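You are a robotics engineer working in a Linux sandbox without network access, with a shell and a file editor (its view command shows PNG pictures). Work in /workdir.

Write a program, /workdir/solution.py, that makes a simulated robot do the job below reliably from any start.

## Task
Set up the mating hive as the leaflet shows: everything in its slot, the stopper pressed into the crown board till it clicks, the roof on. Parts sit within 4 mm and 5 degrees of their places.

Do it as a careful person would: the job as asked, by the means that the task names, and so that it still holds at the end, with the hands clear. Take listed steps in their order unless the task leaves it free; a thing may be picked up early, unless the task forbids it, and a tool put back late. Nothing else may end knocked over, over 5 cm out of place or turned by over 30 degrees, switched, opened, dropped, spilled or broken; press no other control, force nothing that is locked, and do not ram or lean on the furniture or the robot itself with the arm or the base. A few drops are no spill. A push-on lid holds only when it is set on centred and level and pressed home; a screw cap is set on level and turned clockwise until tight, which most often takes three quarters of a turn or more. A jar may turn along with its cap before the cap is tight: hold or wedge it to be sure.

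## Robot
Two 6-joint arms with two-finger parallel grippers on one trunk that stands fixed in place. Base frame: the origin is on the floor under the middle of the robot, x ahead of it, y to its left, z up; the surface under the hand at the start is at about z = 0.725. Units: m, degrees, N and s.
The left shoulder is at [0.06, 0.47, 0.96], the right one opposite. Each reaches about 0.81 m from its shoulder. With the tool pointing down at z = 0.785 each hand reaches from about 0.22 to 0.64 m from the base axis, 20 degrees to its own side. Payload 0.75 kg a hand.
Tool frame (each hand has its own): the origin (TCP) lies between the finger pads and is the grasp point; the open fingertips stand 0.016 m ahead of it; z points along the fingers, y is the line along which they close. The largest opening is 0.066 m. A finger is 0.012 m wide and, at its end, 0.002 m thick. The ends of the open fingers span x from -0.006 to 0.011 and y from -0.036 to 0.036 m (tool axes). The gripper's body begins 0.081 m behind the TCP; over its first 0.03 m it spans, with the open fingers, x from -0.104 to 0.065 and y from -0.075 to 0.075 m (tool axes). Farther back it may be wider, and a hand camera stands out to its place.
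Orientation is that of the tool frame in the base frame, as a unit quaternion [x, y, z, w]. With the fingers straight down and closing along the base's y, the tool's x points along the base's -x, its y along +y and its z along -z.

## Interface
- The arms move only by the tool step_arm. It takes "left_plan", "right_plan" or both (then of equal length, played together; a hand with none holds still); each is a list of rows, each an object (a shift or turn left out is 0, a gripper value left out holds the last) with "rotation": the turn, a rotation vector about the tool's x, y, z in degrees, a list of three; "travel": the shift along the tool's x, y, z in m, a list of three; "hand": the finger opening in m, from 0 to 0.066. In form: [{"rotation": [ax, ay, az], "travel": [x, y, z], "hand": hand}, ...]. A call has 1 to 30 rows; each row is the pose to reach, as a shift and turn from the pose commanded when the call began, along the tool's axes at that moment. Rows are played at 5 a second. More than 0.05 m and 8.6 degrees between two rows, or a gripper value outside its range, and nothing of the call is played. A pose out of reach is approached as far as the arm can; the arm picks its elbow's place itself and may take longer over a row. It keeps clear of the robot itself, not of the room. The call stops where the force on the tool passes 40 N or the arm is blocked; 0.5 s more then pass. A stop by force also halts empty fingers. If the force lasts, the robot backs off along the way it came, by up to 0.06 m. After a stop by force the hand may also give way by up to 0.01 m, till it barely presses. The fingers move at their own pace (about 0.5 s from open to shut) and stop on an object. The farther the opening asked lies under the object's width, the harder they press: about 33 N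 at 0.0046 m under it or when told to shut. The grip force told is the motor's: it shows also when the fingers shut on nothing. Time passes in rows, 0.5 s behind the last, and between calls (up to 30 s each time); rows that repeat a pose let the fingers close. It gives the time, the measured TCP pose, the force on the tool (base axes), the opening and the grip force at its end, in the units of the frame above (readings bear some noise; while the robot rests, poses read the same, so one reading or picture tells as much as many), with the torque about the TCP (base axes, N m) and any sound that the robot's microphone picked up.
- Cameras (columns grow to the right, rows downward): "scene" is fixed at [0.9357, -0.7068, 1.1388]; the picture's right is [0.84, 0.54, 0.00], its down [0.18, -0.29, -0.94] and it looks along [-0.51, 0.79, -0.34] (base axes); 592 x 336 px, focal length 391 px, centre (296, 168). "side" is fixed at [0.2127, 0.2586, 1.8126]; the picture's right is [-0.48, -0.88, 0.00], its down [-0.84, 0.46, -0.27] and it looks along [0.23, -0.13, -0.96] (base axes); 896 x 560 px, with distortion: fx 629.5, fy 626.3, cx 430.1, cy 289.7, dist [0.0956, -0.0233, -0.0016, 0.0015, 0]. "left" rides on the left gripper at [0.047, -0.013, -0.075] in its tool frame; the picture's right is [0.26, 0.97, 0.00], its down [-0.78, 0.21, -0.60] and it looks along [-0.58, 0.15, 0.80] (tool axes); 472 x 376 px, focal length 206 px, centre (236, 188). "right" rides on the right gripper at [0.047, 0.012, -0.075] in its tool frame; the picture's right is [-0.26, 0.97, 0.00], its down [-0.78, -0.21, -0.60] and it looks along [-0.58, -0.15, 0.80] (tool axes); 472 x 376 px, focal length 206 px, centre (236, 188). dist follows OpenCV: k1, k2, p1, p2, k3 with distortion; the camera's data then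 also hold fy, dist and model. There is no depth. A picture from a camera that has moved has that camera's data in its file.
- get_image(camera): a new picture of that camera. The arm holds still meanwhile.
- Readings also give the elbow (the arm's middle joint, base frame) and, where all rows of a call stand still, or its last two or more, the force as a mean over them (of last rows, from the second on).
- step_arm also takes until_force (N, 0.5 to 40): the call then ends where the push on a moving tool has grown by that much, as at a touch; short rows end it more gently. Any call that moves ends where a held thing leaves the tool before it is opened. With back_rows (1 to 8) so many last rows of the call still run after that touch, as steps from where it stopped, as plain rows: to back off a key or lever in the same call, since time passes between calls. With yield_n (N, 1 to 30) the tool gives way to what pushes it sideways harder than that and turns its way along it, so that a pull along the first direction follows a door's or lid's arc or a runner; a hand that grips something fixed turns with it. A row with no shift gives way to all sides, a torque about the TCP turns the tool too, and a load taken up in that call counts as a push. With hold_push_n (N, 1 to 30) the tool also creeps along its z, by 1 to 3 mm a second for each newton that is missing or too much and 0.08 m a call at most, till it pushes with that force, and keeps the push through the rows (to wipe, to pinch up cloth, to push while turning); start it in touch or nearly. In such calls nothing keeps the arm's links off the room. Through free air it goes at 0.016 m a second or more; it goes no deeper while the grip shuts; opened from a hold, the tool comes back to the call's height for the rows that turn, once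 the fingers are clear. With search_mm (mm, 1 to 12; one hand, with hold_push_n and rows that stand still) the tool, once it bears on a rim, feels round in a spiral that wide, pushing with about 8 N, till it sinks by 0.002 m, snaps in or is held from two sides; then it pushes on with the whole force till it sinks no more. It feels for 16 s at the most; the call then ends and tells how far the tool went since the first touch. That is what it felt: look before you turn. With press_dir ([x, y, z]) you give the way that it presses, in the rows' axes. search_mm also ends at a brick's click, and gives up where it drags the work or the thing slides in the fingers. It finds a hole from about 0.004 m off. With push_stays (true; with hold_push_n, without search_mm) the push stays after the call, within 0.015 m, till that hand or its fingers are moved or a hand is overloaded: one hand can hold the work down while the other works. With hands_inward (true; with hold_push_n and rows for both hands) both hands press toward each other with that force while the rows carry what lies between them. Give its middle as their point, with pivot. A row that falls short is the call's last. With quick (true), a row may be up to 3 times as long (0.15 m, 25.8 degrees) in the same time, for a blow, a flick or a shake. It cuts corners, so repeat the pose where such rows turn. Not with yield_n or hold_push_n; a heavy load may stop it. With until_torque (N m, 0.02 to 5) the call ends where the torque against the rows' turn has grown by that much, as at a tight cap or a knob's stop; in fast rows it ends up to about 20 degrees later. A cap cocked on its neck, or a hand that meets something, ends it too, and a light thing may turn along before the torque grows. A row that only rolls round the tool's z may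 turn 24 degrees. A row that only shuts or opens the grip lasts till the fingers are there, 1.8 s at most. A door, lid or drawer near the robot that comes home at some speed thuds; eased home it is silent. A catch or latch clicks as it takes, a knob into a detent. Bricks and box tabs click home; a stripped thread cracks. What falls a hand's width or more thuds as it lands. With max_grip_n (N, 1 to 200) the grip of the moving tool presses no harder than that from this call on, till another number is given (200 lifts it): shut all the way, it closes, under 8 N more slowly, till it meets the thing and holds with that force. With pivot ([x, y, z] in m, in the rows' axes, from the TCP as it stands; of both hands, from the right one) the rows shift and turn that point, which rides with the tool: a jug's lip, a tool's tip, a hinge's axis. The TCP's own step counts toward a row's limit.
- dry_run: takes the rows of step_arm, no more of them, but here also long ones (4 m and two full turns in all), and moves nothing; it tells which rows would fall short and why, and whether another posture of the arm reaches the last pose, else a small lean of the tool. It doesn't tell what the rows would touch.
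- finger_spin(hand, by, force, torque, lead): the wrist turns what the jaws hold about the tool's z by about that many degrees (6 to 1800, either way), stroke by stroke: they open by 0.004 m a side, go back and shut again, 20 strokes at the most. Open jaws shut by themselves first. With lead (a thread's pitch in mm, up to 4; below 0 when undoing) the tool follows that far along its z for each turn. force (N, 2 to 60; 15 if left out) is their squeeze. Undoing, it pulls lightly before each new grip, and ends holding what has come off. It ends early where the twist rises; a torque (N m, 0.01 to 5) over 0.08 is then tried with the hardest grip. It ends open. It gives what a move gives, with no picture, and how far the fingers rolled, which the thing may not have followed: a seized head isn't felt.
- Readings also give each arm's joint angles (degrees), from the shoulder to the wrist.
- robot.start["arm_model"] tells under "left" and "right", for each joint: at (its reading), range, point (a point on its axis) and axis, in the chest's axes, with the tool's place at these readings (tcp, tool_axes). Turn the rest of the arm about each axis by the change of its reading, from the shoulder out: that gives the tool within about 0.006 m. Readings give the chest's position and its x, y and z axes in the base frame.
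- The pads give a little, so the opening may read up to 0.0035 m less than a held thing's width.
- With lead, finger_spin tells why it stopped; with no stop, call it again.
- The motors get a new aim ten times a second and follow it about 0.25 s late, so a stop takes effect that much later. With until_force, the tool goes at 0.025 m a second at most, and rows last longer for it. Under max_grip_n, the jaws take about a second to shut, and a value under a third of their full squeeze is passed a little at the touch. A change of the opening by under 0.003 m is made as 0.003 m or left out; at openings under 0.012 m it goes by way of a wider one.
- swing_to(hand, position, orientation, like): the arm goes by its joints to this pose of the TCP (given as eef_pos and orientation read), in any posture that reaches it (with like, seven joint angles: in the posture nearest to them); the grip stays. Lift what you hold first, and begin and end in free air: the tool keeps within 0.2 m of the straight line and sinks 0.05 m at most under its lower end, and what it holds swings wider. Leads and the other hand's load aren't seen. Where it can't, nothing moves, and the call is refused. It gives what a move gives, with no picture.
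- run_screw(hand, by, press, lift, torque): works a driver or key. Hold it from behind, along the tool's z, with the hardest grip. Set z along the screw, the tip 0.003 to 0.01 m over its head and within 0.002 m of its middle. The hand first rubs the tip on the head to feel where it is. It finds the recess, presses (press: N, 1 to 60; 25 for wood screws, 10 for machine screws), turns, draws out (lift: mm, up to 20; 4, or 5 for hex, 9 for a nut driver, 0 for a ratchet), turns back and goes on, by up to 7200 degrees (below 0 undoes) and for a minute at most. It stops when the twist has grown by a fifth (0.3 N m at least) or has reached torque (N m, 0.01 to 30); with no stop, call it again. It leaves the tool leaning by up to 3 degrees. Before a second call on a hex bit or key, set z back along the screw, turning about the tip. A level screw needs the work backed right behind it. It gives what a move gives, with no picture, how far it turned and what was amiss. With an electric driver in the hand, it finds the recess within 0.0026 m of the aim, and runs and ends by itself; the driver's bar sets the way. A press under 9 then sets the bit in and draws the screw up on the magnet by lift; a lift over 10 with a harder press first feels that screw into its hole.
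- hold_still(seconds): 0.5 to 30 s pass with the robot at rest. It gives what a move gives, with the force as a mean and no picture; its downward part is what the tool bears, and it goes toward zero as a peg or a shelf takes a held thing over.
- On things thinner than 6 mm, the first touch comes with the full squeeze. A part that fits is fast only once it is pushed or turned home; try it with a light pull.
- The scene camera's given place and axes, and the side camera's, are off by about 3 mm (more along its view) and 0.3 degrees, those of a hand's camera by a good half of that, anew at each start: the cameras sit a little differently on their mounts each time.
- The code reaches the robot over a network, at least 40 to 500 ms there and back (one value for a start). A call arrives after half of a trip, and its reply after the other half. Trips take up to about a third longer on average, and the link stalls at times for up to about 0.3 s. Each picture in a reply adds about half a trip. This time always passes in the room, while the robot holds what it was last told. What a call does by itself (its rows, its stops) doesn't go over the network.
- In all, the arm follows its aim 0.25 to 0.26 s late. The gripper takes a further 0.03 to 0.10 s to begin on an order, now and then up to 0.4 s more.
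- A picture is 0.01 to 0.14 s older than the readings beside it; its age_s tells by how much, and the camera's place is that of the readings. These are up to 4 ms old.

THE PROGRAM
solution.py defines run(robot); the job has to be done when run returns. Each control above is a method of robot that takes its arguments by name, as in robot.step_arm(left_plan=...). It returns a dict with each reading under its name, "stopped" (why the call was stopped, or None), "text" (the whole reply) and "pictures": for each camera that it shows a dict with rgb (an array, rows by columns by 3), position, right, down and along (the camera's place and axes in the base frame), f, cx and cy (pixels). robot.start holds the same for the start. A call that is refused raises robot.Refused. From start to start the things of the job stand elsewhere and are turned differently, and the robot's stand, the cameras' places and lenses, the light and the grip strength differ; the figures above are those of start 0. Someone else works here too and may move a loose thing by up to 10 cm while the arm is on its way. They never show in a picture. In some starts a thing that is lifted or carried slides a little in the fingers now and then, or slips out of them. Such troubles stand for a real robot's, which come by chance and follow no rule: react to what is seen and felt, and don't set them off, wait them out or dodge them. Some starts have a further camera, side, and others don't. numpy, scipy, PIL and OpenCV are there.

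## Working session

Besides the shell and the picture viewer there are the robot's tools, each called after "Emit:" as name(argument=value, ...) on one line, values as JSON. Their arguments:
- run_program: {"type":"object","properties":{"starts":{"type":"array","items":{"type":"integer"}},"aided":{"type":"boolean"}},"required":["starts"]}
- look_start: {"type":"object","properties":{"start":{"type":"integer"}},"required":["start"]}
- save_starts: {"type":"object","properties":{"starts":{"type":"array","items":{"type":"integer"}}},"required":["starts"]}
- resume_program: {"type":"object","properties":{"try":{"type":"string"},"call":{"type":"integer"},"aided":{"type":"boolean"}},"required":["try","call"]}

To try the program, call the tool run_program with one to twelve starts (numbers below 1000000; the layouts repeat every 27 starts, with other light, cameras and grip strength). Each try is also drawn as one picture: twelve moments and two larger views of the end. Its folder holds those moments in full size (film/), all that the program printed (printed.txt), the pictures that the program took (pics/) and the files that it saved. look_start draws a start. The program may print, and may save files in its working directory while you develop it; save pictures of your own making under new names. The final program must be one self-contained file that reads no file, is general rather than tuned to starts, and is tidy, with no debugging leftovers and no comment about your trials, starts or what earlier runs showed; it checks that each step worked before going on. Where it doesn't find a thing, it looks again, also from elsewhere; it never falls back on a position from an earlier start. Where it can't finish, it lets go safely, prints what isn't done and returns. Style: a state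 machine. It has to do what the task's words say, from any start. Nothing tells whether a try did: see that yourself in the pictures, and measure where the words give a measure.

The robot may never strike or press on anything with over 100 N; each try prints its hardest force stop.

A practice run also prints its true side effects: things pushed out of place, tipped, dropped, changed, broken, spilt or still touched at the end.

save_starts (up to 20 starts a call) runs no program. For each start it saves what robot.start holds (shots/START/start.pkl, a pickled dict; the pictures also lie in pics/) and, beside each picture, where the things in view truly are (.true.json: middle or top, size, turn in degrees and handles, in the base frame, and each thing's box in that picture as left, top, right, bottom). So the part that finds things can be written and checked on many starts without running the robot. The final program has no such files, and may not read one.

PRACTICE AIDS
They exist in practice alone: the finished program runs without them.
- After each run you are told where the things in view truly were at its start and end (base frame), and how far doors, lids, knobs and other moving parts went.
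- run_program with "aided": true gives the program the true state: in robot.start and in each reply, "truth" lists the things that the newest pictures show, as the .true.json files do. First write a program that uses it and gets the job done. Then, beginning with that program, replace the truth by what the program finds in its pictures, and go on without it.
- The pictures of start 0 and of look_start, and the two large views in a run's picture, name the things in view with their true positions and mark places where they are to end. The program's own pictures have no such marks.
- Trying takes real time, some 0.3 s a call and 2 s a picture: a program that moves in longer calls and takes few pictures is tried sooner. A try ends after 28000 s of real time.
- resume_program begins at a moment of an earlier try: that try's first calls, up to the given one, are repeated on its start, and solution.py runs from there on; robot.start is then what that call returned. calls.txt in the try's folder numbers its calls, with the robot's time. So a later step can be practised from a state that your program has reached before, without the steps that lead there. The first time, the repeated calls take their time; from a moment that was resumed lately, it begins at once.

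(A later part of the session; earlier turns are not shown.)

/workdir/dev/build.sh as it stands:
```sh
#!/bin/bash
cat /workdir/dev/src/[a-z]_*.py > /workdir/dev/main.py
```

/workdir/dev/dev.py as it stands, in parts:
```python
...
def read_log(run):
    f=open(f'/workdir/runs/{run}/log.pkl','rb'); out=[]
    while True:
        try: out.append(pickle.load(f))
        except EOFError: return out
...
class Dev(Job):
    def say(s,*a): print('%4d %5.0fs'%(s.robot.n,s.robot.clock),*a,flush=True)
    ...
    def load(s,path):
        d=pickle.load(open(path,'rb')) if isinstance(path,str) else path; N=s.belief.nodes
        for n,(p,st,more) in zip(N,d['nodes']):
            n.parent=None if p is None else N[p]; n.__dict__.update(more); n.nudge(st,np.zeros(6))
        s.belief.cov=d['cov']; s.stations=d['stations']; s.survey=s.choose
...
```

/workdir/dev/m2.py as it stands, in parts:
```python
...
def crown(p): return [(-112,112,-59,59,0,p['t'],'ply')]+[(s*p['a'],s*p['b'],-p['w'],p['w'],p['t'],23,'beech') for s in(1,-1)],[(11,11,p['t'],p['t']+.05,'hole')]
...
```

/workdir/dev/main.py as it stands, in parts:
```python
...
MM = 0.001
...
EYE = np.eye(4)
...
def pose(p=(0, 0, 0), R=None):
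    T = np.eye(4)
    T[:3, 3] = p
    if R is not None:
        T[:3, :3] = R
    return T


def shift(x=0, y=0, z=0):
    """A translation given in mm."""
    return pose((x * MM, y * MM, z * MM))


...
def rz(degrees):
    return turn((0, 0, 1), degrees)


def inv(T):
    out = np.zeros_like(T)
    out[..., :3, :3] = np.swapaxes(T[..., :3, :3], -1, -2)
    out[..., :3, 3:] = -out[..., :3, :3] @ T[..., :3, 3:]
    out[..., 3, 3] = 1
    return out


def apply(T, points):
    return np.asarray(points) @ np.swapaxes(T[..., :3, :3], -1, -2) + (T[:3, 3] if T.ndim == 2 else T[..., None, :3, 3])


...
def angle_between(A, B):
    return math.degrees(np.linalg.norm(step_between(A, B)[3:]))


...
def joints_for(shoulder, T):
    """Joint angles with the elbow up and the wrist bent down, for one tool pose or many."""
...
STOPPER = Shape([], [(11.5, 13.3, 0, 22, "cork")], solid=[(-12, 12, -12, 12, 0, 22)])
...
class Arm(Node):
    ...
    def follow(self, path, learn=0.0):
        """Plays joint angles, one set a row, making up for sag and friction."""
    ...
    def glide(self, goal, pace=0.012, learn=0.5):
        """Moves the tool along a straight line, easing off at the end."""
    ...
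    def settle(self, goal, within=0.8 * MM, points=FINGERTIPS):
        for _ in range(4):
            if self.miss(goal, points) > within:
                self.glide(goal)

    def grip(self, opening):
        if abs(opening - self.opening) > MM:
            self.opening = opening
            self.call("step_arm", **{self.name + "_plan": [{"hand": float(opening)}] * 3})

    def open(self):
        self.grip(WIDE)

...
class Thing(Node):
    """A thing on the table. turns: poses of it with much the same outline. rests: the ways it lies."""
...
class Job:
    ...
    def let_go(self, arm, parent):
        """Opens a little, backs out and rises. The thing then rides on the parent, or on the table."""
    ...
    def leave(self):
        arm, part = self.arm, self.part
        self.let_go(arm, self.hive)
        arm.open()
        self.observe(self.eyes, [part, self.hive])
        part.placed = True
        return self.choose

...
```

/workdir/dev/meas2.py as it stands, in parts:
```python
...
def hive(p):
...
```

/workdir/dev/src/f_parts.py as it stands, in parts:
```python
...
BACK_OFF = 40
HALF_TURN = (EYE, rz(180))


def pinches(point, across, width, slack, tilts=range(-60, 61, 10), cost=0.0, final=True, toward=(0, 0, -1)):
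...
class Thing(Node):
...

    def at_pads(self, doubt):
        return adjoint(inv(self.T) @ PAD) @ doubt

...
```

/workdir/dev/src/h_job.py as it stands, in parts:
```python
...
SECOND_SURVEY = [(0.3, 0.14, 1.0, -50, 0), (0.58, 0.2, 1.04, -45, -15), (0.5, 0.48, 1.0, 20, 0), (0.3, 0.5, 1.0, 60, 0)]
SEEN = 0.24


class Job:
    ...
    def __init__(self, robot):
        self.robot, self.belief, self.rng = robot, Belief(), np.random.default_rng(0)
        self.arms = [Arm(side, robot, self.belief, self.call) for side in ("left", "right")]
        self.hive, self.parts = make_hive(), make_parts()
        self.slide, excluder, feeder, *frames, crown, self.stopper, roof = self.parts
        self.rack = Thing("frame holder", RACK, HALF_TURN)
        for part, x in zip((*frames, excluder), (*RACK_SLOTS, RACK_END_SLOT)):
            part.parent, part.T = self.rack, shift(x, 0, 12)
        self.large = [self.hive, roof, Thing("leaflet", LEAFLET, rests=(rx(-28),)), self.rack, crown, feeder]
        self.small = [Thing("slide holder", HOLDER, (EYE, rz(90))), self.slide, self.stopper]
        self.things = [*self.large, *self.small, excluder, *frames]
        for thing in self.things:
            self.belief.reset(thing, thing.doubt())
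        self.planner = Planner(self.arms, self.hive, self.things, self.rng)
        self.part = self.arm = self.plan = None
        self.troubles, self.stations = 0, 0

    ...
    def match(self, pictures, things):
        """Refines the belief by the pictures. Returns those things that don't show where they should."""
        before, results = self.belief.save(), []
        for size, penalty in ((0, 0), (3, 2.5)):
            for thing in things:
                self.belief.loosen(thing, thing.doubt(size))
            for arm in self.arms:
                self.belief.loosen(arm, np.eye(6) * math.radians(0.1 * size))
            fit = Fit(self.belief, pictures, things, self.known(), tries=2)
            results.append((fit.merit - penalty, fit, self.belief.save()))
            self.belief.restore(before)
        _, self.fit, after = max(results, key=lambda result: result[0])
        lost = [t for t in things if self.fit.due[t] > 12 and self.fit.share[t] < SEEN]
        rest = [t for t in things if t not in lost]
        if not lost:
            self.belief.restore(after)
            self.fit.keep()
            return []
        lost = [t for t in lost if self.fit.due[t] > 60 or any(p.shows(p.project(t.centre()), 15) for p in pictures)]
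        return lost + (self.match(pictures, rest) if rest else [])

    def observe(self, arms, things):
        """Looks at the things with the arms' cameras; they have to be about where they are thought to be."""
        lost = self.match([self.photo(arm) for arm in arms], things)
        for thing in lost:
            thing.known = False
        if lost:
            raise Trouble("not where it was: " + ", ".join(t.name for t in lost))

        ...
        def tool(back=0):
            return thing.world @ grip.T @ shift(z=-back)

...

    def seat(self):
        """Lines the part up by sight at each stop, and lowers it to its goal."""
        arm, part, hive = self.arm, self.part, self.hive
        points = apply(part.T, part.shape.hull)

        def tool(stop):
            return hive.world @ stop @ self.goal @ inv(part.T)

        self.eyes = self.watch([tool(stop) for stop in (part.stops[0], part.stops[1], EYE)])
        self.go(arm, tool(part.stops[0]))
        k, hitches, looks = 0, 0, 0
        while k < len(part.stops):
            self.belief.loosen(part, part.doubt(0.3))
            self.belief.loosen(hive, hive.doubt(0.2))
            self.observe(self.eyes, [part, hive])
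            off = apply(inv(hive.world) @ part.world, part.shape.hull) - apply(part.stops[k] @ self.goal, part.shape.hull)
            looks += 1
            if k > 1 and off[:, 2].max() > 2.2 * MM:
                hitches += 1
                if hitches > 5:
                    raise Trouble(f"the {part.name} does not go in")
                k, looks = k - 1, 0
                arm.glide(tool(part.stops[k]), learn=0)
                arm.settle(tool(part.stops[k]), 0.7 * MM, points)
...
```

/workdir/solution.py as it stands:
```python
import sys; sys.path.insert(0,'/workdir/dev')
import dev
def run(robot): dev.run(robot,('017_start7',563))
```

View /workdir/v/a.png

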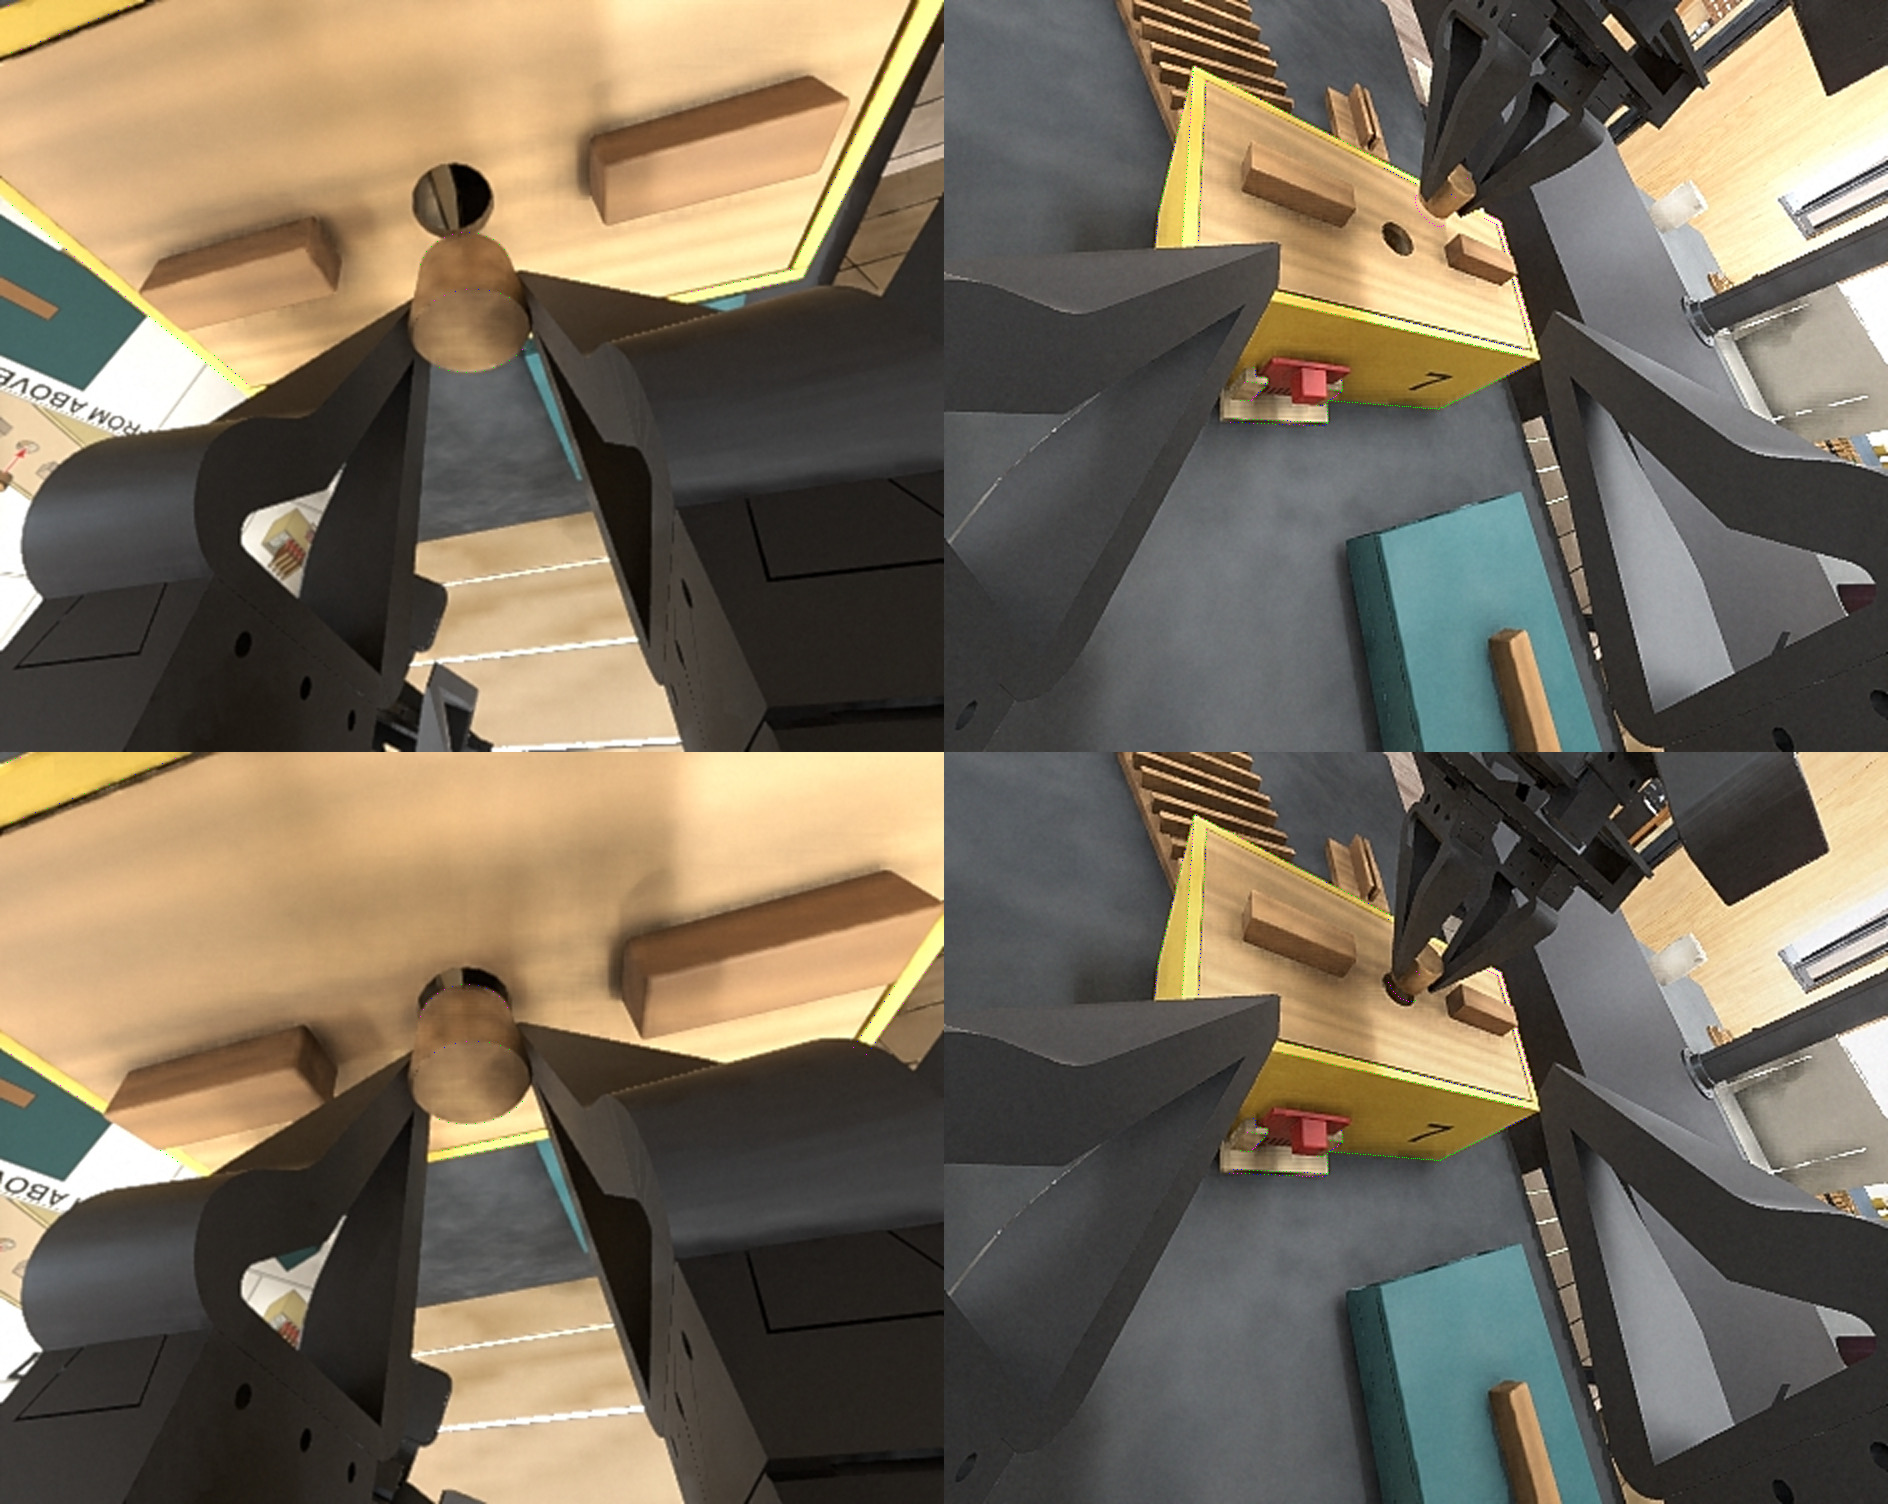

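```bash
cd /workdir/dev; python3 - <<'E'
import re
p='src/h_job.py'; s=open(p).read()
s=s.replace("""        lost = [t for t in things if self.fit.due[t] > 12 and self.fit.share[t] < SEEN]
""","""        lost = [t for t in things if self.fit.due[t] > 12 and self.fit.share[t] < t.least_share()]
""")
s=s.replace("SEEN = 0.24\n","")
s=s.replace("self.slide, excluder, feeder, *frames, crown, self.stopper, roof = self.parts","self.slide, excluder, feeder, *frames, self.crown, self.stopper, roof = self.parts")
s=s.replace("self.rack, crown, feeder]","self.rack, self.crown, feeder]")
s=s.replace("""        def tool(stop):
            return hive.world @ stop @ self.goal @ inv(part.T)

""","""        def tool(stop):
            return self.site(part) @ stop @ self.goal @ inv(part.T)

""")
s=s.replace("""            self.observe(self.eyes, [part, hive])
            off = apply(inv(hive.world) @ part.world,""","""            self.observe(self.eyes, [part, hive] + [self.crown] * (part is self.stopper))
            off = apply(inv(self.site(part)) @ part.world,""")
s=s.replace("""    def seat(self):
""","""    def site(self, part):
        \"\"\"The hive's pose, shifted for the stopper by as much as the crown board is off its middle.\"\"\"
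        return self.hive.world @ pose(self.crown.T[:3, 3] * (1, 1, 0) * (part is self.stopper))

    def seat(self):
""")
open(p,'w').write(s)
p='src/f_parts.py'; s=open(p).read()
s=s.replace("HALF_TURN = (EYE, rz(180))\n","HALF_TURN = (EYE, rz(180))\nSEEN = 0.24\n")
s=s.replace("""    def at_pads(self, doubt):""","""    def least_share(self):
        \"\"\"The share of its edges that has to show. Cork hardly stands out against the crown board.\"\"\"
        if self.parent is None:
            return SEEN
        return 0 if self.shape is STOPPER else SEEN / 2 if isinstance(self.parent, Arm) else SEEN

    def at_pads(self, doubt):""")
open(p,'w').write(s)
E
./build.sh
```

```text
(no output)
```

Emit:
resume_program(try="017_start7", call=563, aided=true)

```text
start 7: the program ran to its end; ended at 1109 s after 117 calls; force stops 0; side effects: none; picture: runs/019_start7/film.png
truly, at the start (base frame, m): mating hive middle [0.401, 0.02, 0.784], turned 174.0 degrees; fondant feeder middle [0.278, -0.131, 0.773], turned -116.0 degrees; comb frame middle [0.441, -0.148, 0.781], turned -76.0 degrees; comb frame middle [0.451, -0.191, 0.781], turned -76.0 degrees; comb frame middle [0.462, -0.234, 0.781], turned -76.0 degrees; comb frame middle [0.473, -0.276, 0.781], turned -76.0 degrees; queen excluder middle [0.482, -0.315, 0.786], turned -76.0 degrees; entrance slide middle [0.392, -0.393, 0.73], turned 13.0 degrees; crown board middle [0.502, 0.337, 0.736], turned -86.0 degrees; hive roof middle [0.336, 0.306, 0.758], turned -90.0 degrees; stopper middle [0.632, -0.207, 0.736], turned -119.0 degrees; frame holder middle [0.461, -0.229, 0.738], turned -76.0 degrees; slide holder middle [0.31, -0.25, 0.741], turned 0.0 degrees; leaflet middle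 [0.712, 0.114, 0.858], turned -83.0 degrees
truly, at the end (base frame, m): mating hive middle [0.405, 0.023, 0.784], turned 173.0 degrees; crown board middle [0.403, 0.012, 0.848], turned 173.0 degrees; hive roof middle [0.404, 0.011, 0.862], turned 173.0 degrees; stopper middle [0.402, 0.012, 0.85], turned -84.0 degrees; slide holder middle [0.31, -0.25, 0.741], turned 0.0 degrees; frame holder middle [0.461, -0.229, 0.738], turned -76.0 degrees
1, 1.1339]
right joints allow a turn about the tool's z of: [200.0, -140.0]
chest position: [-0.0004, -0.0003, 0.9599]
chest axes: [[1.0, 0.0, 0.0005], [0.0, 1.0, 0.0002], [-0.0005, -0.0002, 1.0]]
 600   993s match rl stoppe 0.56/24 hive 0.55/485 | off [ 0.1 -1.   2.2] [-2.7  1.4 -0.3]  0.4s stoppe[-1.  1.  1.] y+77 t3/0 hive[-2.  0.  1.] y+0 t0/0
Taking the hive roof
 600   993s take left hive roof tilt 10 q [ -36.   19.  124.   12.   44. -136.] w 20.0
 602   998s match l roof 0.78/250  0.1s roof[-3. -1. -1.] y+1 t0/0
 605  1002s match l roof 0.80/234  0.1s roof[-2. -2. -1.] y+1 t0/0
 609  1009s    lower True [-0.5  0.4 -0.3] miss 0.7 F [ 0.5 -0.4  2.9]
 610  1011s    width 19.6
 613  1014s match l roof 0.66/123  0.1s roof[-3. -1. -0.] y-0 t0/0
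 619  1027s match lr roof 0.72/343 hive 0.39/85 | off [ 0.2 -3.7 52.6] [ 0.  -0.7  0.7]  0.3s roof[-2.  1. -2.] y+1 t0/0 hive[-1. -2.  1.] y+0 t0/0
 625  1037s    lower True [0.4 1.1 0.2] miss 1.8 F [-4.6  6.3 -3. ]
 627  1037s match lr roof 0.66/320 hive 0.80/24 | off [-0.5 -0.5 22.3] [-0.1  0.1  0.2]  0.3s roof[-1.  1. -2.] y+0 t1/1 hive[-1. -1.  1.] y-0 t0/0
 634  1048s    lower True [ 0.2 -1.1  1.4] miss 2.2 F [ 0.2 -0.2  4.4]
 636  1048s match lr roof 0.66/311 hive 0.83/22 | off [ 0.   0.6 15.2] [-0.3 -0.5 -0.2]  0.3s roof[-2.  0. -2.] y+1 t1/0 hive[-1. -1.  1.] y-0 t0/0
 643  1056s match lr roof 0.65/313 hive 0.82/23 | off [ 0.6  0.1 22. ] [0.2 0.1 0. ]  0.3s roof[-1.  1. -2.] y+1 t0/1 hive[-1. -2.  1.] y-0 t0/0
 646  1061s    lower True [ 0.2  0.8 -1.8] miss 2.3 F [-4.7  8.1 -3.5]
 648  1061s match lr roof 0.66/315 hive 0.83/21 | off [-0.5 -0.9 12.7] [-0.2 -0.1  0.6]  0.3s roof[-2.  1. -1.] y+0 t1/0 hive[-1. -2.  1.] y-0 t0/0
 654  1068s match lr roof 0.66/340 hive 0.83/21 | off [-1.4 -1.4 14.2] [-0.1 -0.2  0.7]  0.3s roof[-2.  1. -1.] y+0 t0/0 hive[-1. -2.  1.] y-0 t0/0
 660  1074s match lr roof 0.64/312 hive 0.83/21 | off [-0.9 -1.4 14.9] [-0.1  0.   0.2]  0.3s roof[-2.  1. -1.] y+1 t1/0 hive[-1. -1.  1.] y-0 t0/0
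 666  1081s match lr roof 0.65/328 hive 0.82/20 | off [-1.6 -0.4 12.4] [-0.3  0.3 -0. ]  0.3s roof[-1.  1. -1.] y+1 t1/1 hive[-1. -1.  1.] y+1 t0/0
 671  1089s    lower True [ 0.7 -0.3  2.3] miss 1.7 F [-2.2  4.4  3. ]
 678  1097s match lr roof 0.69/430 hive 0.82/18 | off [-0.2  0.7  2.4] [ 0.1 -0.4  0.2]  0.4s roof[-2.  0. -1.] y+1 t0/0 hive[-2.  0.  1.] y+1 t0/0
Done
 680  1109s END placed ['slide', 'exclud', 'feeder', 'fr1', 'fr2', 'fr3', 'fr4', 'board', 'stoppe', 'roof'] troubles 0 real 130s
```

```bash
cd /workdir/runs/019_start7; head -50 printed.txt | cut -c1-260
```

```text
 563     0s ALL hive[-2.  1. -0.] y+0 t0/0 roof[-4. -1. -1.] y+1 t0/0 holder[-0. -0. -1.] y+0 t0/0 board[-2.  1.  0.] y+0 t0/0 holder[-1. -1. -0.] y-0 t0/0 stoppe[ 1.  0. -0.] y+54 t0/0 fr1[-3. -0. -2.] y+0 t2/0 fr2[-0.  1. -0.] y+0 t1/0 fr3[32. -4. -0.] y+0 t
Taking the stopper
 563     0s take right stopper tilt 15 q [25. 64. 45.  0. 56. -1.] w 26.0
 565   932s match r stoppe 0.77/41  0.0s holder[ 0. -0. -1.] y+0 t1/0 stoppe[ 2.  1. -1.] y+54 t0/0
 568   936s match r stoppe 0.69/47  0.0s stoppe[ 3.  1. -1.] y+54 t0/0
 572   943s    lower True [ 0.1  0.8 -0.7] miss 0.9 F [ 4.5  1.5 -2.4]
 573   945s    width 23.6
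 576   948s match r stoppe 0.74/32  0.0s stoppe[2. 1. 1.] y+54 t1/0
 580   960s match rl stoppe 0.41/38 hive 0.58/328 board 0.56/363 | off [-0.7 -0.9 35.9] [3.  0.2 0.5]  0.6s stoppe[-1.  3. -2.] y+55 t3/2 hive[-1.  1.  1.] y+0 t0/0
 582   965s    lower True [0.5 0.1 1.3] miss 0.9 F [ 4.9  5.8 -0.7]
 584   965s match rl stoppe 0.22/32 hive 0.60/290 board 0.56/313 | off [-1.7 -0.3 10.9] [-3.4  0.3  0.2]  0.4s stoppe[-1.  2. -2.] y+54 t4/5 hive[-2.  1.  1.] y+0 t0/0
 591   976s    lower True [0.5 1.  1.6] miss 1.5 F [3.1 4.  7.8]
clock: 982.0
left_eef_pos: [0.4997, 0.1307, 0.9287]
left_orientation: [-0.568, 0.611, -0.135, -0.534]
left_ft_force: [-1.7, 1.5, -0.1]
left_mean force: [-1.39, 0.59, 0.7]
left_moment: [-0.01, -0.01, -0.01]
left_width: 0.0655
left_grasp_force: 0.1
left_joint angles: [18.9, 55.0, 0.0, 49.7, 64.0, 96.5, 99.6]
left_elbow: [0.325, 0.3789, 1.0831]
right_eef_pos: [0.4056, 0.0176, 0.862]
right_orientation: [-0.623, 0.764, 0.118, 0.122]
right_ft_force: [-3.1, -5.6, 26.6]
right_mean force: [-2.44, -5.25, 23.62]
right_moment: [-0.36, 0.42, 0.15]
right_width: 0.0236
right_grasp_force: 26.0
right_joint angles: [51.3, 44.2, 0.0, 61.9, 11.9, 57.8, -32.0]
right_elbow: [0.2171, -0.2731, 1.1339]
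right joints allow a turn about the tool's z of: [200.0, -140.0]
chest position: [-0.0004, -0.0003, 0.9599]
chest axes: [[1.0, 0.0, 0.0005], [0.0, 1.0, 0.0002], [-0.0005, -0.0002, 1.0]]
 600   993s match rl stoppe 0.56/24 hive 0.55/485 | off [ 0.1 -1.   2.2] [-2.7  1.4 -0.3]  0.4s stoppe[-1.  1.  1.] y+77 t3/0 hive[-2.  0.  1.] y+0 t0/0
Taking the hive roof
 600   993s take left hive roof tilt 10 q [ -36.   19.  124.   12.   44. -136.] w 20.0
 602   998s match l roof 0.78/250  0.1s roof[-3. -1. -1.] y+1 t0/0
 605  1002s match l roof 0.80/234  0.1s roof[-2. -2. -1.] y+1 t0/0
 609  1009s    lower True [-0.5  0.4 -0.3] miss 0.7 F [ 0.5 -0.4  2.9]
 610  1011s    width 19.6
 613  1014s match l roof 0.66/123  0.1s roof[-3. -1. -0.] y-0 t0/0
 619  1027s match lr roof 0.72/343 hive 0.39/85 | off [ 0.2 -3.7 52.6] [ 0.  -0.7  0.7]  0.3s roof[-2.  1. -2.] y+1 t0/0 hive[-1. -2.  1.] y+0 t0/0
 625  1037s    lower True [0.4 1.1 0.2] miss 1.8 F [-4.6  6.3 -3. ]
 627  1037s match lr roof 0.66/320 hive 0.80/24 | off [-0.5 -0.5 22.3] [-0.1  0.1  0.2]  0.3s roof[-1.  1. -2.] y+0 t1/1 hive[-1. -1.  1.] y-0 t0/0
 634  1048s    lower True [ 0.2 -1.1  1.4] miss 2.2 F [ 0.2 -0.2  4.4]
 636  1048s match lr roof 0.66/311 hive 0.83/22 | off [ 0.   0.6 15.2] [-0.3 -0.5 -0.2]  0.3s roof[-2.  0. -2.] y+1 t1/0 hive[-1. -1.  1.] y-0 t0/0
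 643  1056s match lr roof 0.65/313 hive 0.82/23 | off [ 0.6  0.1 22. ] [0.2 0.1 0. ]  0.3s roof[-1.  1. -2.] y+1 t0/1 hive[-1. -2.  1.] y-0 t0/0
 646  1061s    lower True [ 0.2  0.8 -1.8] miss 2.3 F [-4.7  8.1 -3.5]
 648  1061s match lr roof 0.66/315 hive 0.83/21 | off [-0.5 -0.9 12.7] [-0.2 -0.1  0.6]  0.3s roof[-2.  1. -1.] y+0 t1/0 hive[-1. -2.  1.] y-0 t0/0
```

View /workdir/runs/019_start7/film.png

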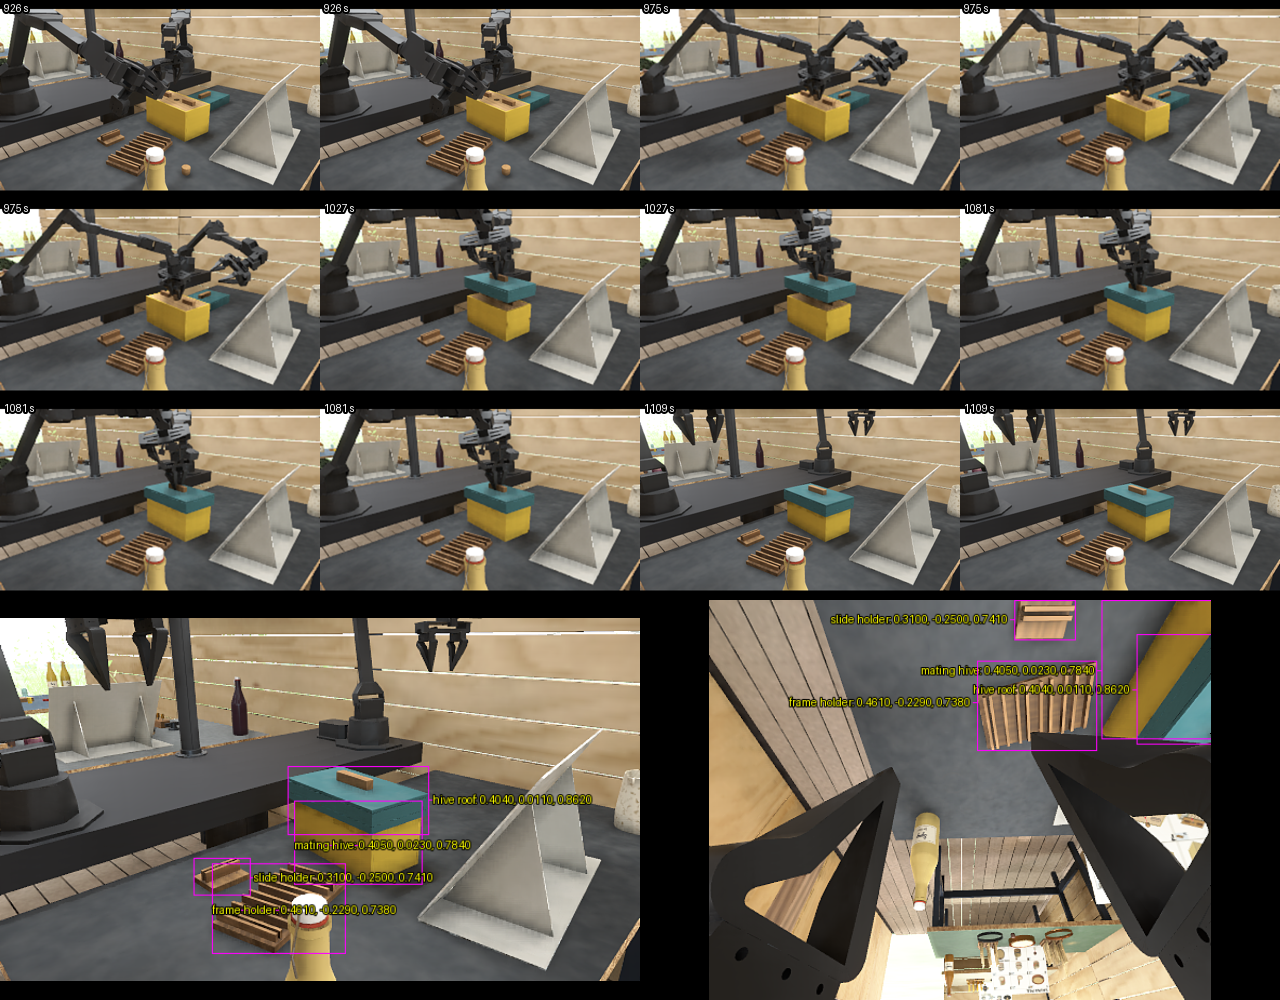

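```bash
cd /workdir/dev; python3 - <<'E'
from dev import *
L=read_log('019_start7')
for i,(n,a,r) in enumerate(L[20:40],583):
    if isinstance(r,dict):
        t=[(u['name'],u['centre'],u['tilt']) for u in r.get('truth') or () if u['name'] in('stopper',)]
        print(i,n,[k for k in a],r.get('right_eef_pos'),r.get('right_ft_force'),r.get('right_width'),t, r.get('stopped'))
print(L[29][2].keys())
print([u for u in L[37][2]['truth'] if u['name'] in('stopper','crown board','mating hive')])
E
grep -rl -i "click\|thud\|sound" ../runs/*/printed.txt; grep -rh -i "click\|thud\|sound" ../runs/*/printed.txt | cut -c1-200| sort | uniq -c | head
```

```text
583 get_image ['camera'] None None None [('stopper', [0.402, 0.008, 0.861], 5)] None
584 get_image ['camera'] None None None [('stopper', [0.402, 0.008, 0.861], 5)] None
585 step_arm ['right_plan'] [0.4029, 0.0113, 0.8718] [-4.7, -5.6, -0.1] 0.0236 [('stopper', [0.402, 0.007, 0.861], 2)] None
586 step_arm ['right_plan'] [0.4035, 0.0126, 0.8718] [5.3, 6.5, -0.1] 0.0236 [('stopper', [0.403, 0.009, 0.861], 2)] None
587 step_arm ['right_plan'] [0.403, 0.0128, 0.8719] [3.2, 4.5, -0.8] 0.0236 [('stopper', [0.402, 0.009, 0.861], 2)] None
588 step_arm ['right_plan'] [0.4031, 0.0114, 0.8701] [1.6, 1.7, 0.6] 0.0236 [('stopper', [0.402, 0.007, 0.859], 2)] None
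589 step_arm ['right_plan'] [0.403, 0.0129, 0.8628] [0.4, 0.8, 1.5] 0.0236 [('stopper', [0.402, 0.009, 0.852], 2)] None
590 step_arm ['right_plan'] [0.403, 0.0132, 0.8625] [1.0, 0.4, 5.2] 0.0236 [('stopper', [0.402, 0.009, 0.852], 2)] None
591 step_arm ['right_plan'] [0.403, 0.0132, 0.8625] [3.1, 4.0, 7.8] 0.0236 [('stopper', [0.402, 0.009, 0.852], 2)] None
592 step_arm ['right_plan', 'hold_push_n', 'press_dir'] [0.4056, 0.0176, 0.862] [-3.1, -5.6, 26.6] 0.0236 [('stopper', [0.405, 0.014, 0.851], 4)] None
593 step_arm ['right_plan'] [0.4056, 0.0176, 0.862] [-7.5, -11.6, 24.6] 0.0236 [('stopper', [0.405, 0.014, 0.851], 4)] None
594 step_arm ['right_plan'] [0.4069, 0.0181, 0.8623] [-6.1, -9.8, 24.2] 0.0291 [('stopper', [0.404, 0.015, 0.85], 4)] None
595 step_arm ['right_plan'] [0.3989, 0.0024, 0.8651] [5.0, 6.0, -1.9] 0.0287 [('stopper', [0.402, 0.013, 0.85], 0)] None
596 step_arm ['right_plan'] [0.3948, -0.0029, 0.8649] [-1.5, -1.3, -0.6] 0.0287 [('stopper', [0.402, 0.013, 0.85], 0)] None
597 step_arm ['right_plan'] [0.3967, -0.0012, 0.8874] [3.9, 5.4, -1.3] 0.0287 [('stopper', [0.402, 0.013, 0.85], 0)] None
598 step_arm ['right_plan'] [0.3975, -0.0006, 0.8882] [4.5, 5.5, -0.6] 0.0655 [('stopper', [0.402, 0.013, 0.85], 0)] None
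599 get_image ['camera'] None None None [('stopper', [0.402, 0.013, 0.85], 0)] None
600 get_image ['camera'] None None None [('stopper', [0.402, 0.013, 0.85], 0)] None
601 step_arm ['left_plan'] [0.3975, -0.0006, 0.8894] [3.4, 4.3, -1.1] 0.0655 [('stopper', [0.402, 0.013, 0.85], 0)] None
602 get_image ['camera'] None None None [('stopper', [0.402, 0.013, 0.85], 0)] None
dict_keys(['stopped', 'text', 'clock', 'left_eef_pos', 'left_orientation', 'left_ft_force', 'left_mean force', 'left_moment', 'left_width', 'left_grasp_force', 'left_joint angles', 'left_elbow', 'right_eef_pos', 'right_orientation', 'right_ft_force', 'right_mean force', 'right_moment', 'right_width', 'right_grasp_force', 'right_joint angles', 'right_elbow', "right joints allow a turn about the tool's z of", 'chest position', 'chest axes', 'truth', 'pictures'])
[{'name': 'mating hive', 'centre': [0.405, 0.025, 0.784], 'size': [0.238, 0.154, 0.118], 'yaw': 174.0, 'tilt': 0, 'foot_top_z': [0.725, 0.843]}, {'name': 'crown board', 'centre': [0.402, 0.013, 0.848], 'size': [0.224, 0.118, 0.023], 'yaw': 174.0, 'tilt': 0, 'foot_top_z': [0.837, 0.86]}, {'name': 'stopper', 'centre': [0.402, 0.013, 0.85], 'size': [0.027, 0.027, 0.022], 'yaw': -83.0, 'tilt': 0, 'foot_top_z': [0.839, 0.861]}]
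```

```bash
cd /workdir; ls v start0 start0/pics; cat start0/pics/000_scene.json | head -c 1500
```

```text
start0:
pics

start0/pics:
000_left.json
000_left.png
000_right.json
000_right.png
000_scene.json
000_scene.png
000_side.json
000_side.png

v:
a.png
a0.png
a13.png
b.png
left_avg.png
right_avg.png
scene.png
side0.png
side12.png
side18.png
side24.png
side6.png
{"position": [0.9357, -0.7068, 1.1388], "right": [0.8413, 0.5405, 0.0], "down": [0.1846, -0.2873, -0.9399], "along": [-0.508, 0.7908, -0.3415], "f": 391.2, "cx": 296.0, "cy": 168.0, "age_s": 0.093}
```

```bash
cd /workdir/dev; python3 - <<'E'
from dev import *
import collections
for run in sorted(os.listdir('../runs')):
    try: L=read_log(run)
    except Exception as e: print(run,'nolog'); continue
    keys=collections.Counter(k for n,a,r in L if isinstance(r,dict) for k in r)
    print(run,[k for k in keys if not k.startswith(('left_','right_','chest')) and k not in('stopped','text','clock','truth','pictures') and 'allow' not in k],[(i,l) for i,(n,a,r) in enumerate(L) if isinstance(r,dict) for l in r['text'].split('\n') if re.search('click|thud|sound|hear',l)])
E
```

```text
003_start0 nologTraceback (most recent call last):
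  File "<stdin>", line 6, in <module>
    self.update(iterable, **kwds)
    ~~~~~~~~~~~^^^^^^^^^^^^^^^^^^
    _count_elements(self, iterable)
    ~~~~~~~~~~~~~~~^^^^^^^^^^^^^^^^
  File "<stdin>", line 6, in <genexpr>
ValueError: too many values to unpack (expected 3)
```

View /workdir/start0/pics/000_side.png

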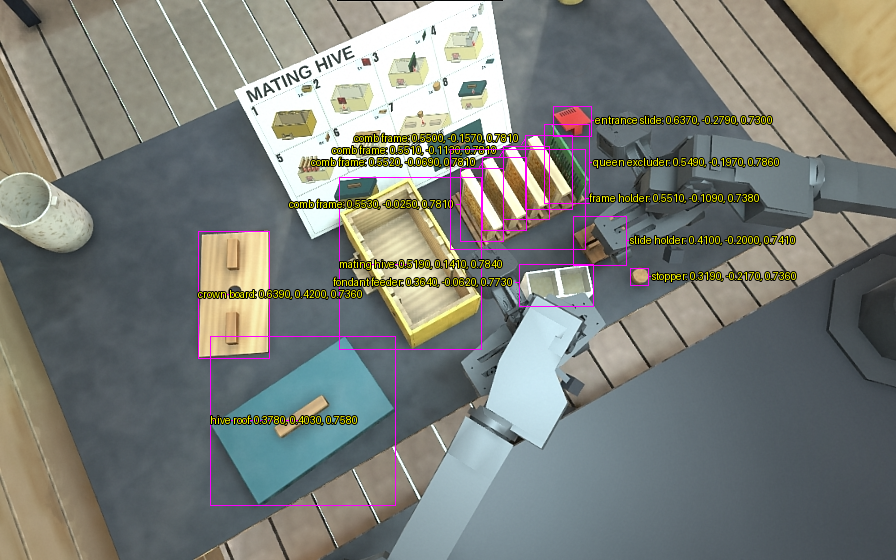

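```bash
cd /workdir/dev; python3 - <<'E'
from dev import *
import collections
for run in sorted(os.listdir('../runs')):
    try: L=[x for x in read_log(run) if len(x)==3]
    except Exception as e: print(run,'nolog'); continue
    keys=collections.Counter(k for n,a,r in L if isinstance(r,dict) for k in r)
    print(run,[k for k in keys if not k.startswith(('left_','right_','chest')) and k not in('stopped','text','clock','truth','pictures') and 'allow' not in k],[(i,l) for i,(n,a,r) in enumerate(L) if isinstance(r,dict) for l in r['text'].split('\n') if re.search('click|thud|sound|hear',l)])
L=read_log('019_start7')
print(L[29][2]['text'])
print([u for u in L[-1][2]['truth'] if u['name'] in('stopper','crown board','mating hive','hive roof')])
E
```

```text
003_start0 nolog
004_start6 [] []
004_start8 [] []
005_start20 [] []
006_start25 [] []
007_start3 [] []
008_start19 [] []
009_start19 nolog
010_start19 [] []
010_start9 [] []
011_start19 nolog
012_start19 nolog
013_start7 ['arm_model', 'taken'] []
014_start7 ['arm_model', 'taken'] []
015_start7 ['arm_model'] []
016_start7 ['arm_model'] []
017_start7 ['taken', 'arm_model'] []
018_start7 ['taken', 'arm_model'] []
019_start7 ['taken', 'arm_model'] []
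clock: 982.0
left_eef_pos: [0.4997, 0.1307, 0.9287]
left_orientation: [-0.568, 0.611, -0.135, -0.534]
left_ft_force: [-1.7, 1.5, -0.1]
left_mean force: [-1.39, 0.59, 0.7]
left_moment: [-0.01, -0.01, -0.01]
left_width: 0.0655
left_grasp_force: 0.1
left_joint angles: [18.9, 55.0, 0.0, 49.7, 64.0, 96.5, 99.6]
left_elbow: [0.325, 0.3789, 1.0831]
right_eef_pos: [0.4056, 0.0176, 0.862]
right_orientation: [-0.623, 0.764, 0.118, 0.122]
right_ft_force: [-3.1, -5.6, 26.6]
right_mean force: [-2.44, -5.25, 23.62]
right_moment: [-0.36, 0.42, 0.15]
right_width: 0.0236
right_grasp_force: 26.0
right_joint angles: [51.3, 44.2, 0.0, 61.9, 11.9, 57.8, -32.0]
right_elbow: [0.2171, -0.2731, 1.1339]
right joints allow a turn about the tool's z of: [200.0, -140.0]
chest position: [-0.0004, -0.0003, 0.9599]
chest axes: [[1.0, 0.0, 0.0005], [0.0, 1.0, 0.0002], [-0.0005, -0.0002, 1.0]]
[{'name': 'mating hive', 'centre': [0.405, 0.023, 0.784], 'size': [0.238, 0.154, 0.118], 'yaw': 173.0, 'tilt': 0, 'foot_top_z': [0.725, 0.843]}, {'name': 'crown board', 'centre': [0.403, 0.012, 0.848], 'size': [0.224, 0.118, 0.023], 'yaw': 173.0, 'tilt': 0, 'foot_top_z': [0.837, 0.86]}, {'name': 'hive roof', 'centre': [0.404, 0.011, 0.862], 'size': [0.254, 0.148, 0.066], 'yaw': 173.0, 'tilt': 0, 'foot_top_z': [0.829, 0.895]}, {'name': 'stopper', 'centre': [0.402, 0.012, 0.85], 'size': [0.027, 0.027, 0.022], 'yaw': -84.0, 'tilt': 0, 'foot_top_z': [0.839, 0.861]}]
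```

```bash
cd /workdir/dev; cat > x1.py <<'E'
import dev
from dev import *
def press(s):
    arm,part=s.arm,s.part
    goal=arm.T
    for f in (6,12,18,24,28,32,36):
        arm.mass=-f/9.81
        r=arm.follow(joints_for(arm.shoulder,np.array([goal]*4)))
        t=[(u['name'][:4],u['centre'],u['tilt']) for u in r.get('truth') or () if u['name'] in('stopper','crown board')]
        s.say(f,arm.force,r.get(arm.name+'_mean force'),((arm.T-goal)[:3,3]*1000).round(1),'%.1f'%angle_between(arm.T,goal),t,[k for k in r if 'sound' in k])
    for f in (24,12,0):
        arm.mass=-f/9.81
        r=arm.follow(joints_for(arm.shoulder,np.array([goal]*2)))
        t=[(u['name'][:4],u['centre'],u['tilt']) for u in r.get('truth') or () if u['name'] in('stopper','crown board')]
        s.say(f,arm.force,((arm.T-goal)[:3,3]*1000).round(1),t)
    s.leave()
Dev.press=press
E
echo "import sys; sys.path.insert(0,'/workdir/dev')
import dev,x1
def run(robot): dev.run(robot,('017_start7',563))" > ../solution.py
```

```text
(no output)
```

Emit:
resume_program(try="017_start7", call=563, aided=true)

```text
start 7: the program ran to its end; ended at 983 s after 32 calls; force stops 1, the hardest at 40 N; side effects: mh cover is still touched; mh cork is still touched; picture: runs/020_start7/film.png
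truly, at the start (base frame, m): mating hive middle [0.401, 0.02, 0.784], turned 174.0 degrees; fondant feeder middle [0.278, -0.131, 0.773], turned -116.0 degrees; comb frame middle [0.441, -0.148, 0.781], turned -76.0 degrees; comb frame middle [0.451, -0.191, 0.781], turned -76.0 degrees; comb frame middle [0.462, -0.234, 0.781], turned -76.0 degrees; comb frame middle [0.473, -0.276, 0.781], turned -76.0 degrees; queen excluder middle [0.482, -0.315, 0.786], turned -76.0 degrees; entrance slide middle [0.392, -0.393, 0.73], turned 13.0 degrees; crown board middle [0.502, 0.337, 0.736], turned -86.0 degrees; hive roof middle [0.336, 0.306, 0.758], turned -90.0 degrees; stopper middle [0.632, -0.207, 0.736], turned -119.0 degrees; frame holder middle [0.461, -0.229, 0.738], turned -76.0 degrees; slide holder middle [0.31, -0.25, 0.741], turned 0.0 degrees; leaflet middle [0.712, 0.114, 0.858], turned -83.0 degrees
truly, at the end (base frame, m): mating hive middle [0.402, 0.02, 0.784], turned 174.0 degrees; comb frame middle [0.381, 0.011, 0.793], turned -6.0 degrees; entrance slide middle [0.448, 0.082, 0.765], turned 174.0 degrees; crown board middle [0.401, 0.008, 0.848], turned 174.0 degrees; hive roof middle [0.336, 0.306, 0.758], turned -90.0 degrees; stopper middle [0.401, 0.008, 0.85], turned -60.0 degrees; leaflet middle [0.712, 0.114, 0.858], turned -83.0 degrees; frame holder middle [0.461, -0.229, 0.738], turned -76.0 degrees; slide holder middle [0.31, -0.25, 0.741], turned 0.0 degrees
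 563     0s ALL hive[-2.  1. -0.] y+0 t0/0 roof[-4. -1. -1.] y+1 t0/0 holder[-0. -0. -1.] y+0 t0/0 board[-2.  1.  0.] y+0 t0/0 holder[-1. -1. -0.] y-0 t0/0 stoppe[ 1.  0. -0.] y+54 t0/0 fr1[-3. -0. -2.] y+0 t2/0 fr2[-0.  1. -0.] y+0 t1/0 fr3[32. -4. -0.] y+0 t1/0 fr4[72. -6.  1.] y-0 t7/0 [array([ 1.21,  0.06, -0.33, -2.67,  1.44,  3.4 ]), array([ 0.63, -0.15,  0.03, -1.47, -0.14, -4.24])]
Taking the stopper
 563     0s take right stopper tilt 15 q [25. 64. 45.  0. 56. -1.] w 26.0
 565   932s match r stoppe 0.77/41  0.0s holder[ 0. -0. -1.] y+0 t1/0 stoppe[ 2.  1. -1.] y+54 t0/0
 568   936s match r stoppe 0.71/47  0.0s stoppe[ 2.  1. -1.] y+54 t0/0
 570   940s    lower True [-0.5 -1.  -0.1] miss 1.2 F [-8.  -3.4  2.1]
 571   942s    width 23.9
 574   946s match r stoppe 0.74/32  0.0s stoppe[ 2.  1. -1.] y+53 t1/1
 578   957s match rl stoppe 0.47/40 hive 0.59/344 board 0.58/359 | off [-0.5 -2.  38.1] [-2.7  0.   0.6]  0.6s stoppe[-1.  2. -2.] y+54 t3/2 hive[-1.  1.  0.] y+0 t0/0
 582   965s    lower True [0.  0.8 0.2] miss 0.9 F [0.9 1.  1.6]
 584   965s match rl stoppe 0.26/30 hive 0.59/293 board 0.56/301 | off [-1.1 -0.9 10. ] [ 1.1 -0.2  0.2]  0.5s stoppe[-1.  1. -2.] y+54 t1/1 hive[-1.  1.  0.] y+0 t0/0
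 590   975s    lower True [0.4 0.8 0.5] miss 1.0 F [-4.4 -5.4 -0.7]
 591   976s 6 [0.7 0.8 8. ] [0.94, 0.73, 6.38] [ 0.1  0.  -0.3] 0.0 [('crow', [0.402, 0.01, 0.848], 0), ('stop', [0.402, 0.009, 0.85], 1)] []
 592   978s 12 [-1.  -2.9 19.1] [-1.27, -2.48, 18.3] [ 0.1  0.2 -0.7] 0.3 [('crow', [0.402, 0.01, 0.848], 0), ('stop', [0.402, 0.009, 0.85], 1)] []
 593   980s 18 [ 6.5  9.8 12.3] [6.36, 9.01, 12.05] [-0.1 -0.1 -0.5] 0.2 [('crow', [0.402, 0.009, 0.848], 0), ('stop', [0.402, 0.009, 0.85], 1)] []
 594   982s 24 [ 6.6  9.1 14.8] [6.93, 10.34, 14.7] [-1.5 -2.  -0.5] 0.3 [('crow', [0.401, 0.008, 0.848], 0), ('stop', [0.401, 0.007, 0.85], 1)] []
   [595] stops so far: 1, the hardest at 40 N | stopped in row 4 (right hand): the force on the tool passed its limit at 40 N (the readings are from after the stop); the commanded pose is now the measured one
Trouble: the right arm was stopped: stopped in row 4 (right hand): the force on the tool passed its limit at 40 N (the readings are from after the stop); the commanded pose is now the measured one
 595   983s END placed ['slide', 'exclud', 'feeder', 'fr1', 'fr2', 'fr3', 'fr4', 'board'] troubles 1 real 39s
```

```bash
cd /workdir/dev; cat > x1.py <<'E'
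import dev
from dev import *
def press(s):
    arm,part=s.arm,s.part
    def tr(r): return [(u['name'][:4],u['centre'],u['tilt']) for u in r.get('truth') or () if u['name'] in('stopper','crown board')]
    R=arm.T[:3,:3]
    s.let_go(arm,s.hive)
    arm.grip(0)
    s.observe(s.eyes,[part,s.hive,s.crown])
    top=apply(part.world,[(0,0,.022)])[0]
    goal=pose(top,R)@shift(-3.5,0,-16)
    arm.settle(shift(z=8)@goal,1.2*MM)
    r=arm.glide(shift(z=2)@goal,pace=.004)
    arm.load=Thing('tip',STOPPER); arm.load.T=shift(3.5,0,16-11)
    for f in (3,6,9,12,15,18,21,24,28):
        arm.mass=-f/9.81
        r=arm.follow(joints_for(arm.shoulder,np.array([goal]*4)))
        s.say(f,arm.force,r.get(arm.name+'_mean force'),((arm.T-goal)[:3,3]*1000).round(1),'%.1f'%angle_between(arm.T,goal),tr(r),[k for k in r if 'sound' in k])
        if 'click' in r['text']: print(r['text'],r.keys())
    for f in (12,0):
        arm.mass=-f/9.81
        r=arm.follow(joints_for(arm.shoulder,np.array([goal]*2)))
        s.say(f,arm.force,((arm.T-goal)[:3,3]*1000).round(1),tr(r))
    arm.load=None
    arm.glide(shift(z=40)@goal); arm.open()
    s.observe(s.eyes,[part,s.hive,s.crown])
Dev.press=press
E
```

```text
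(no output)
```

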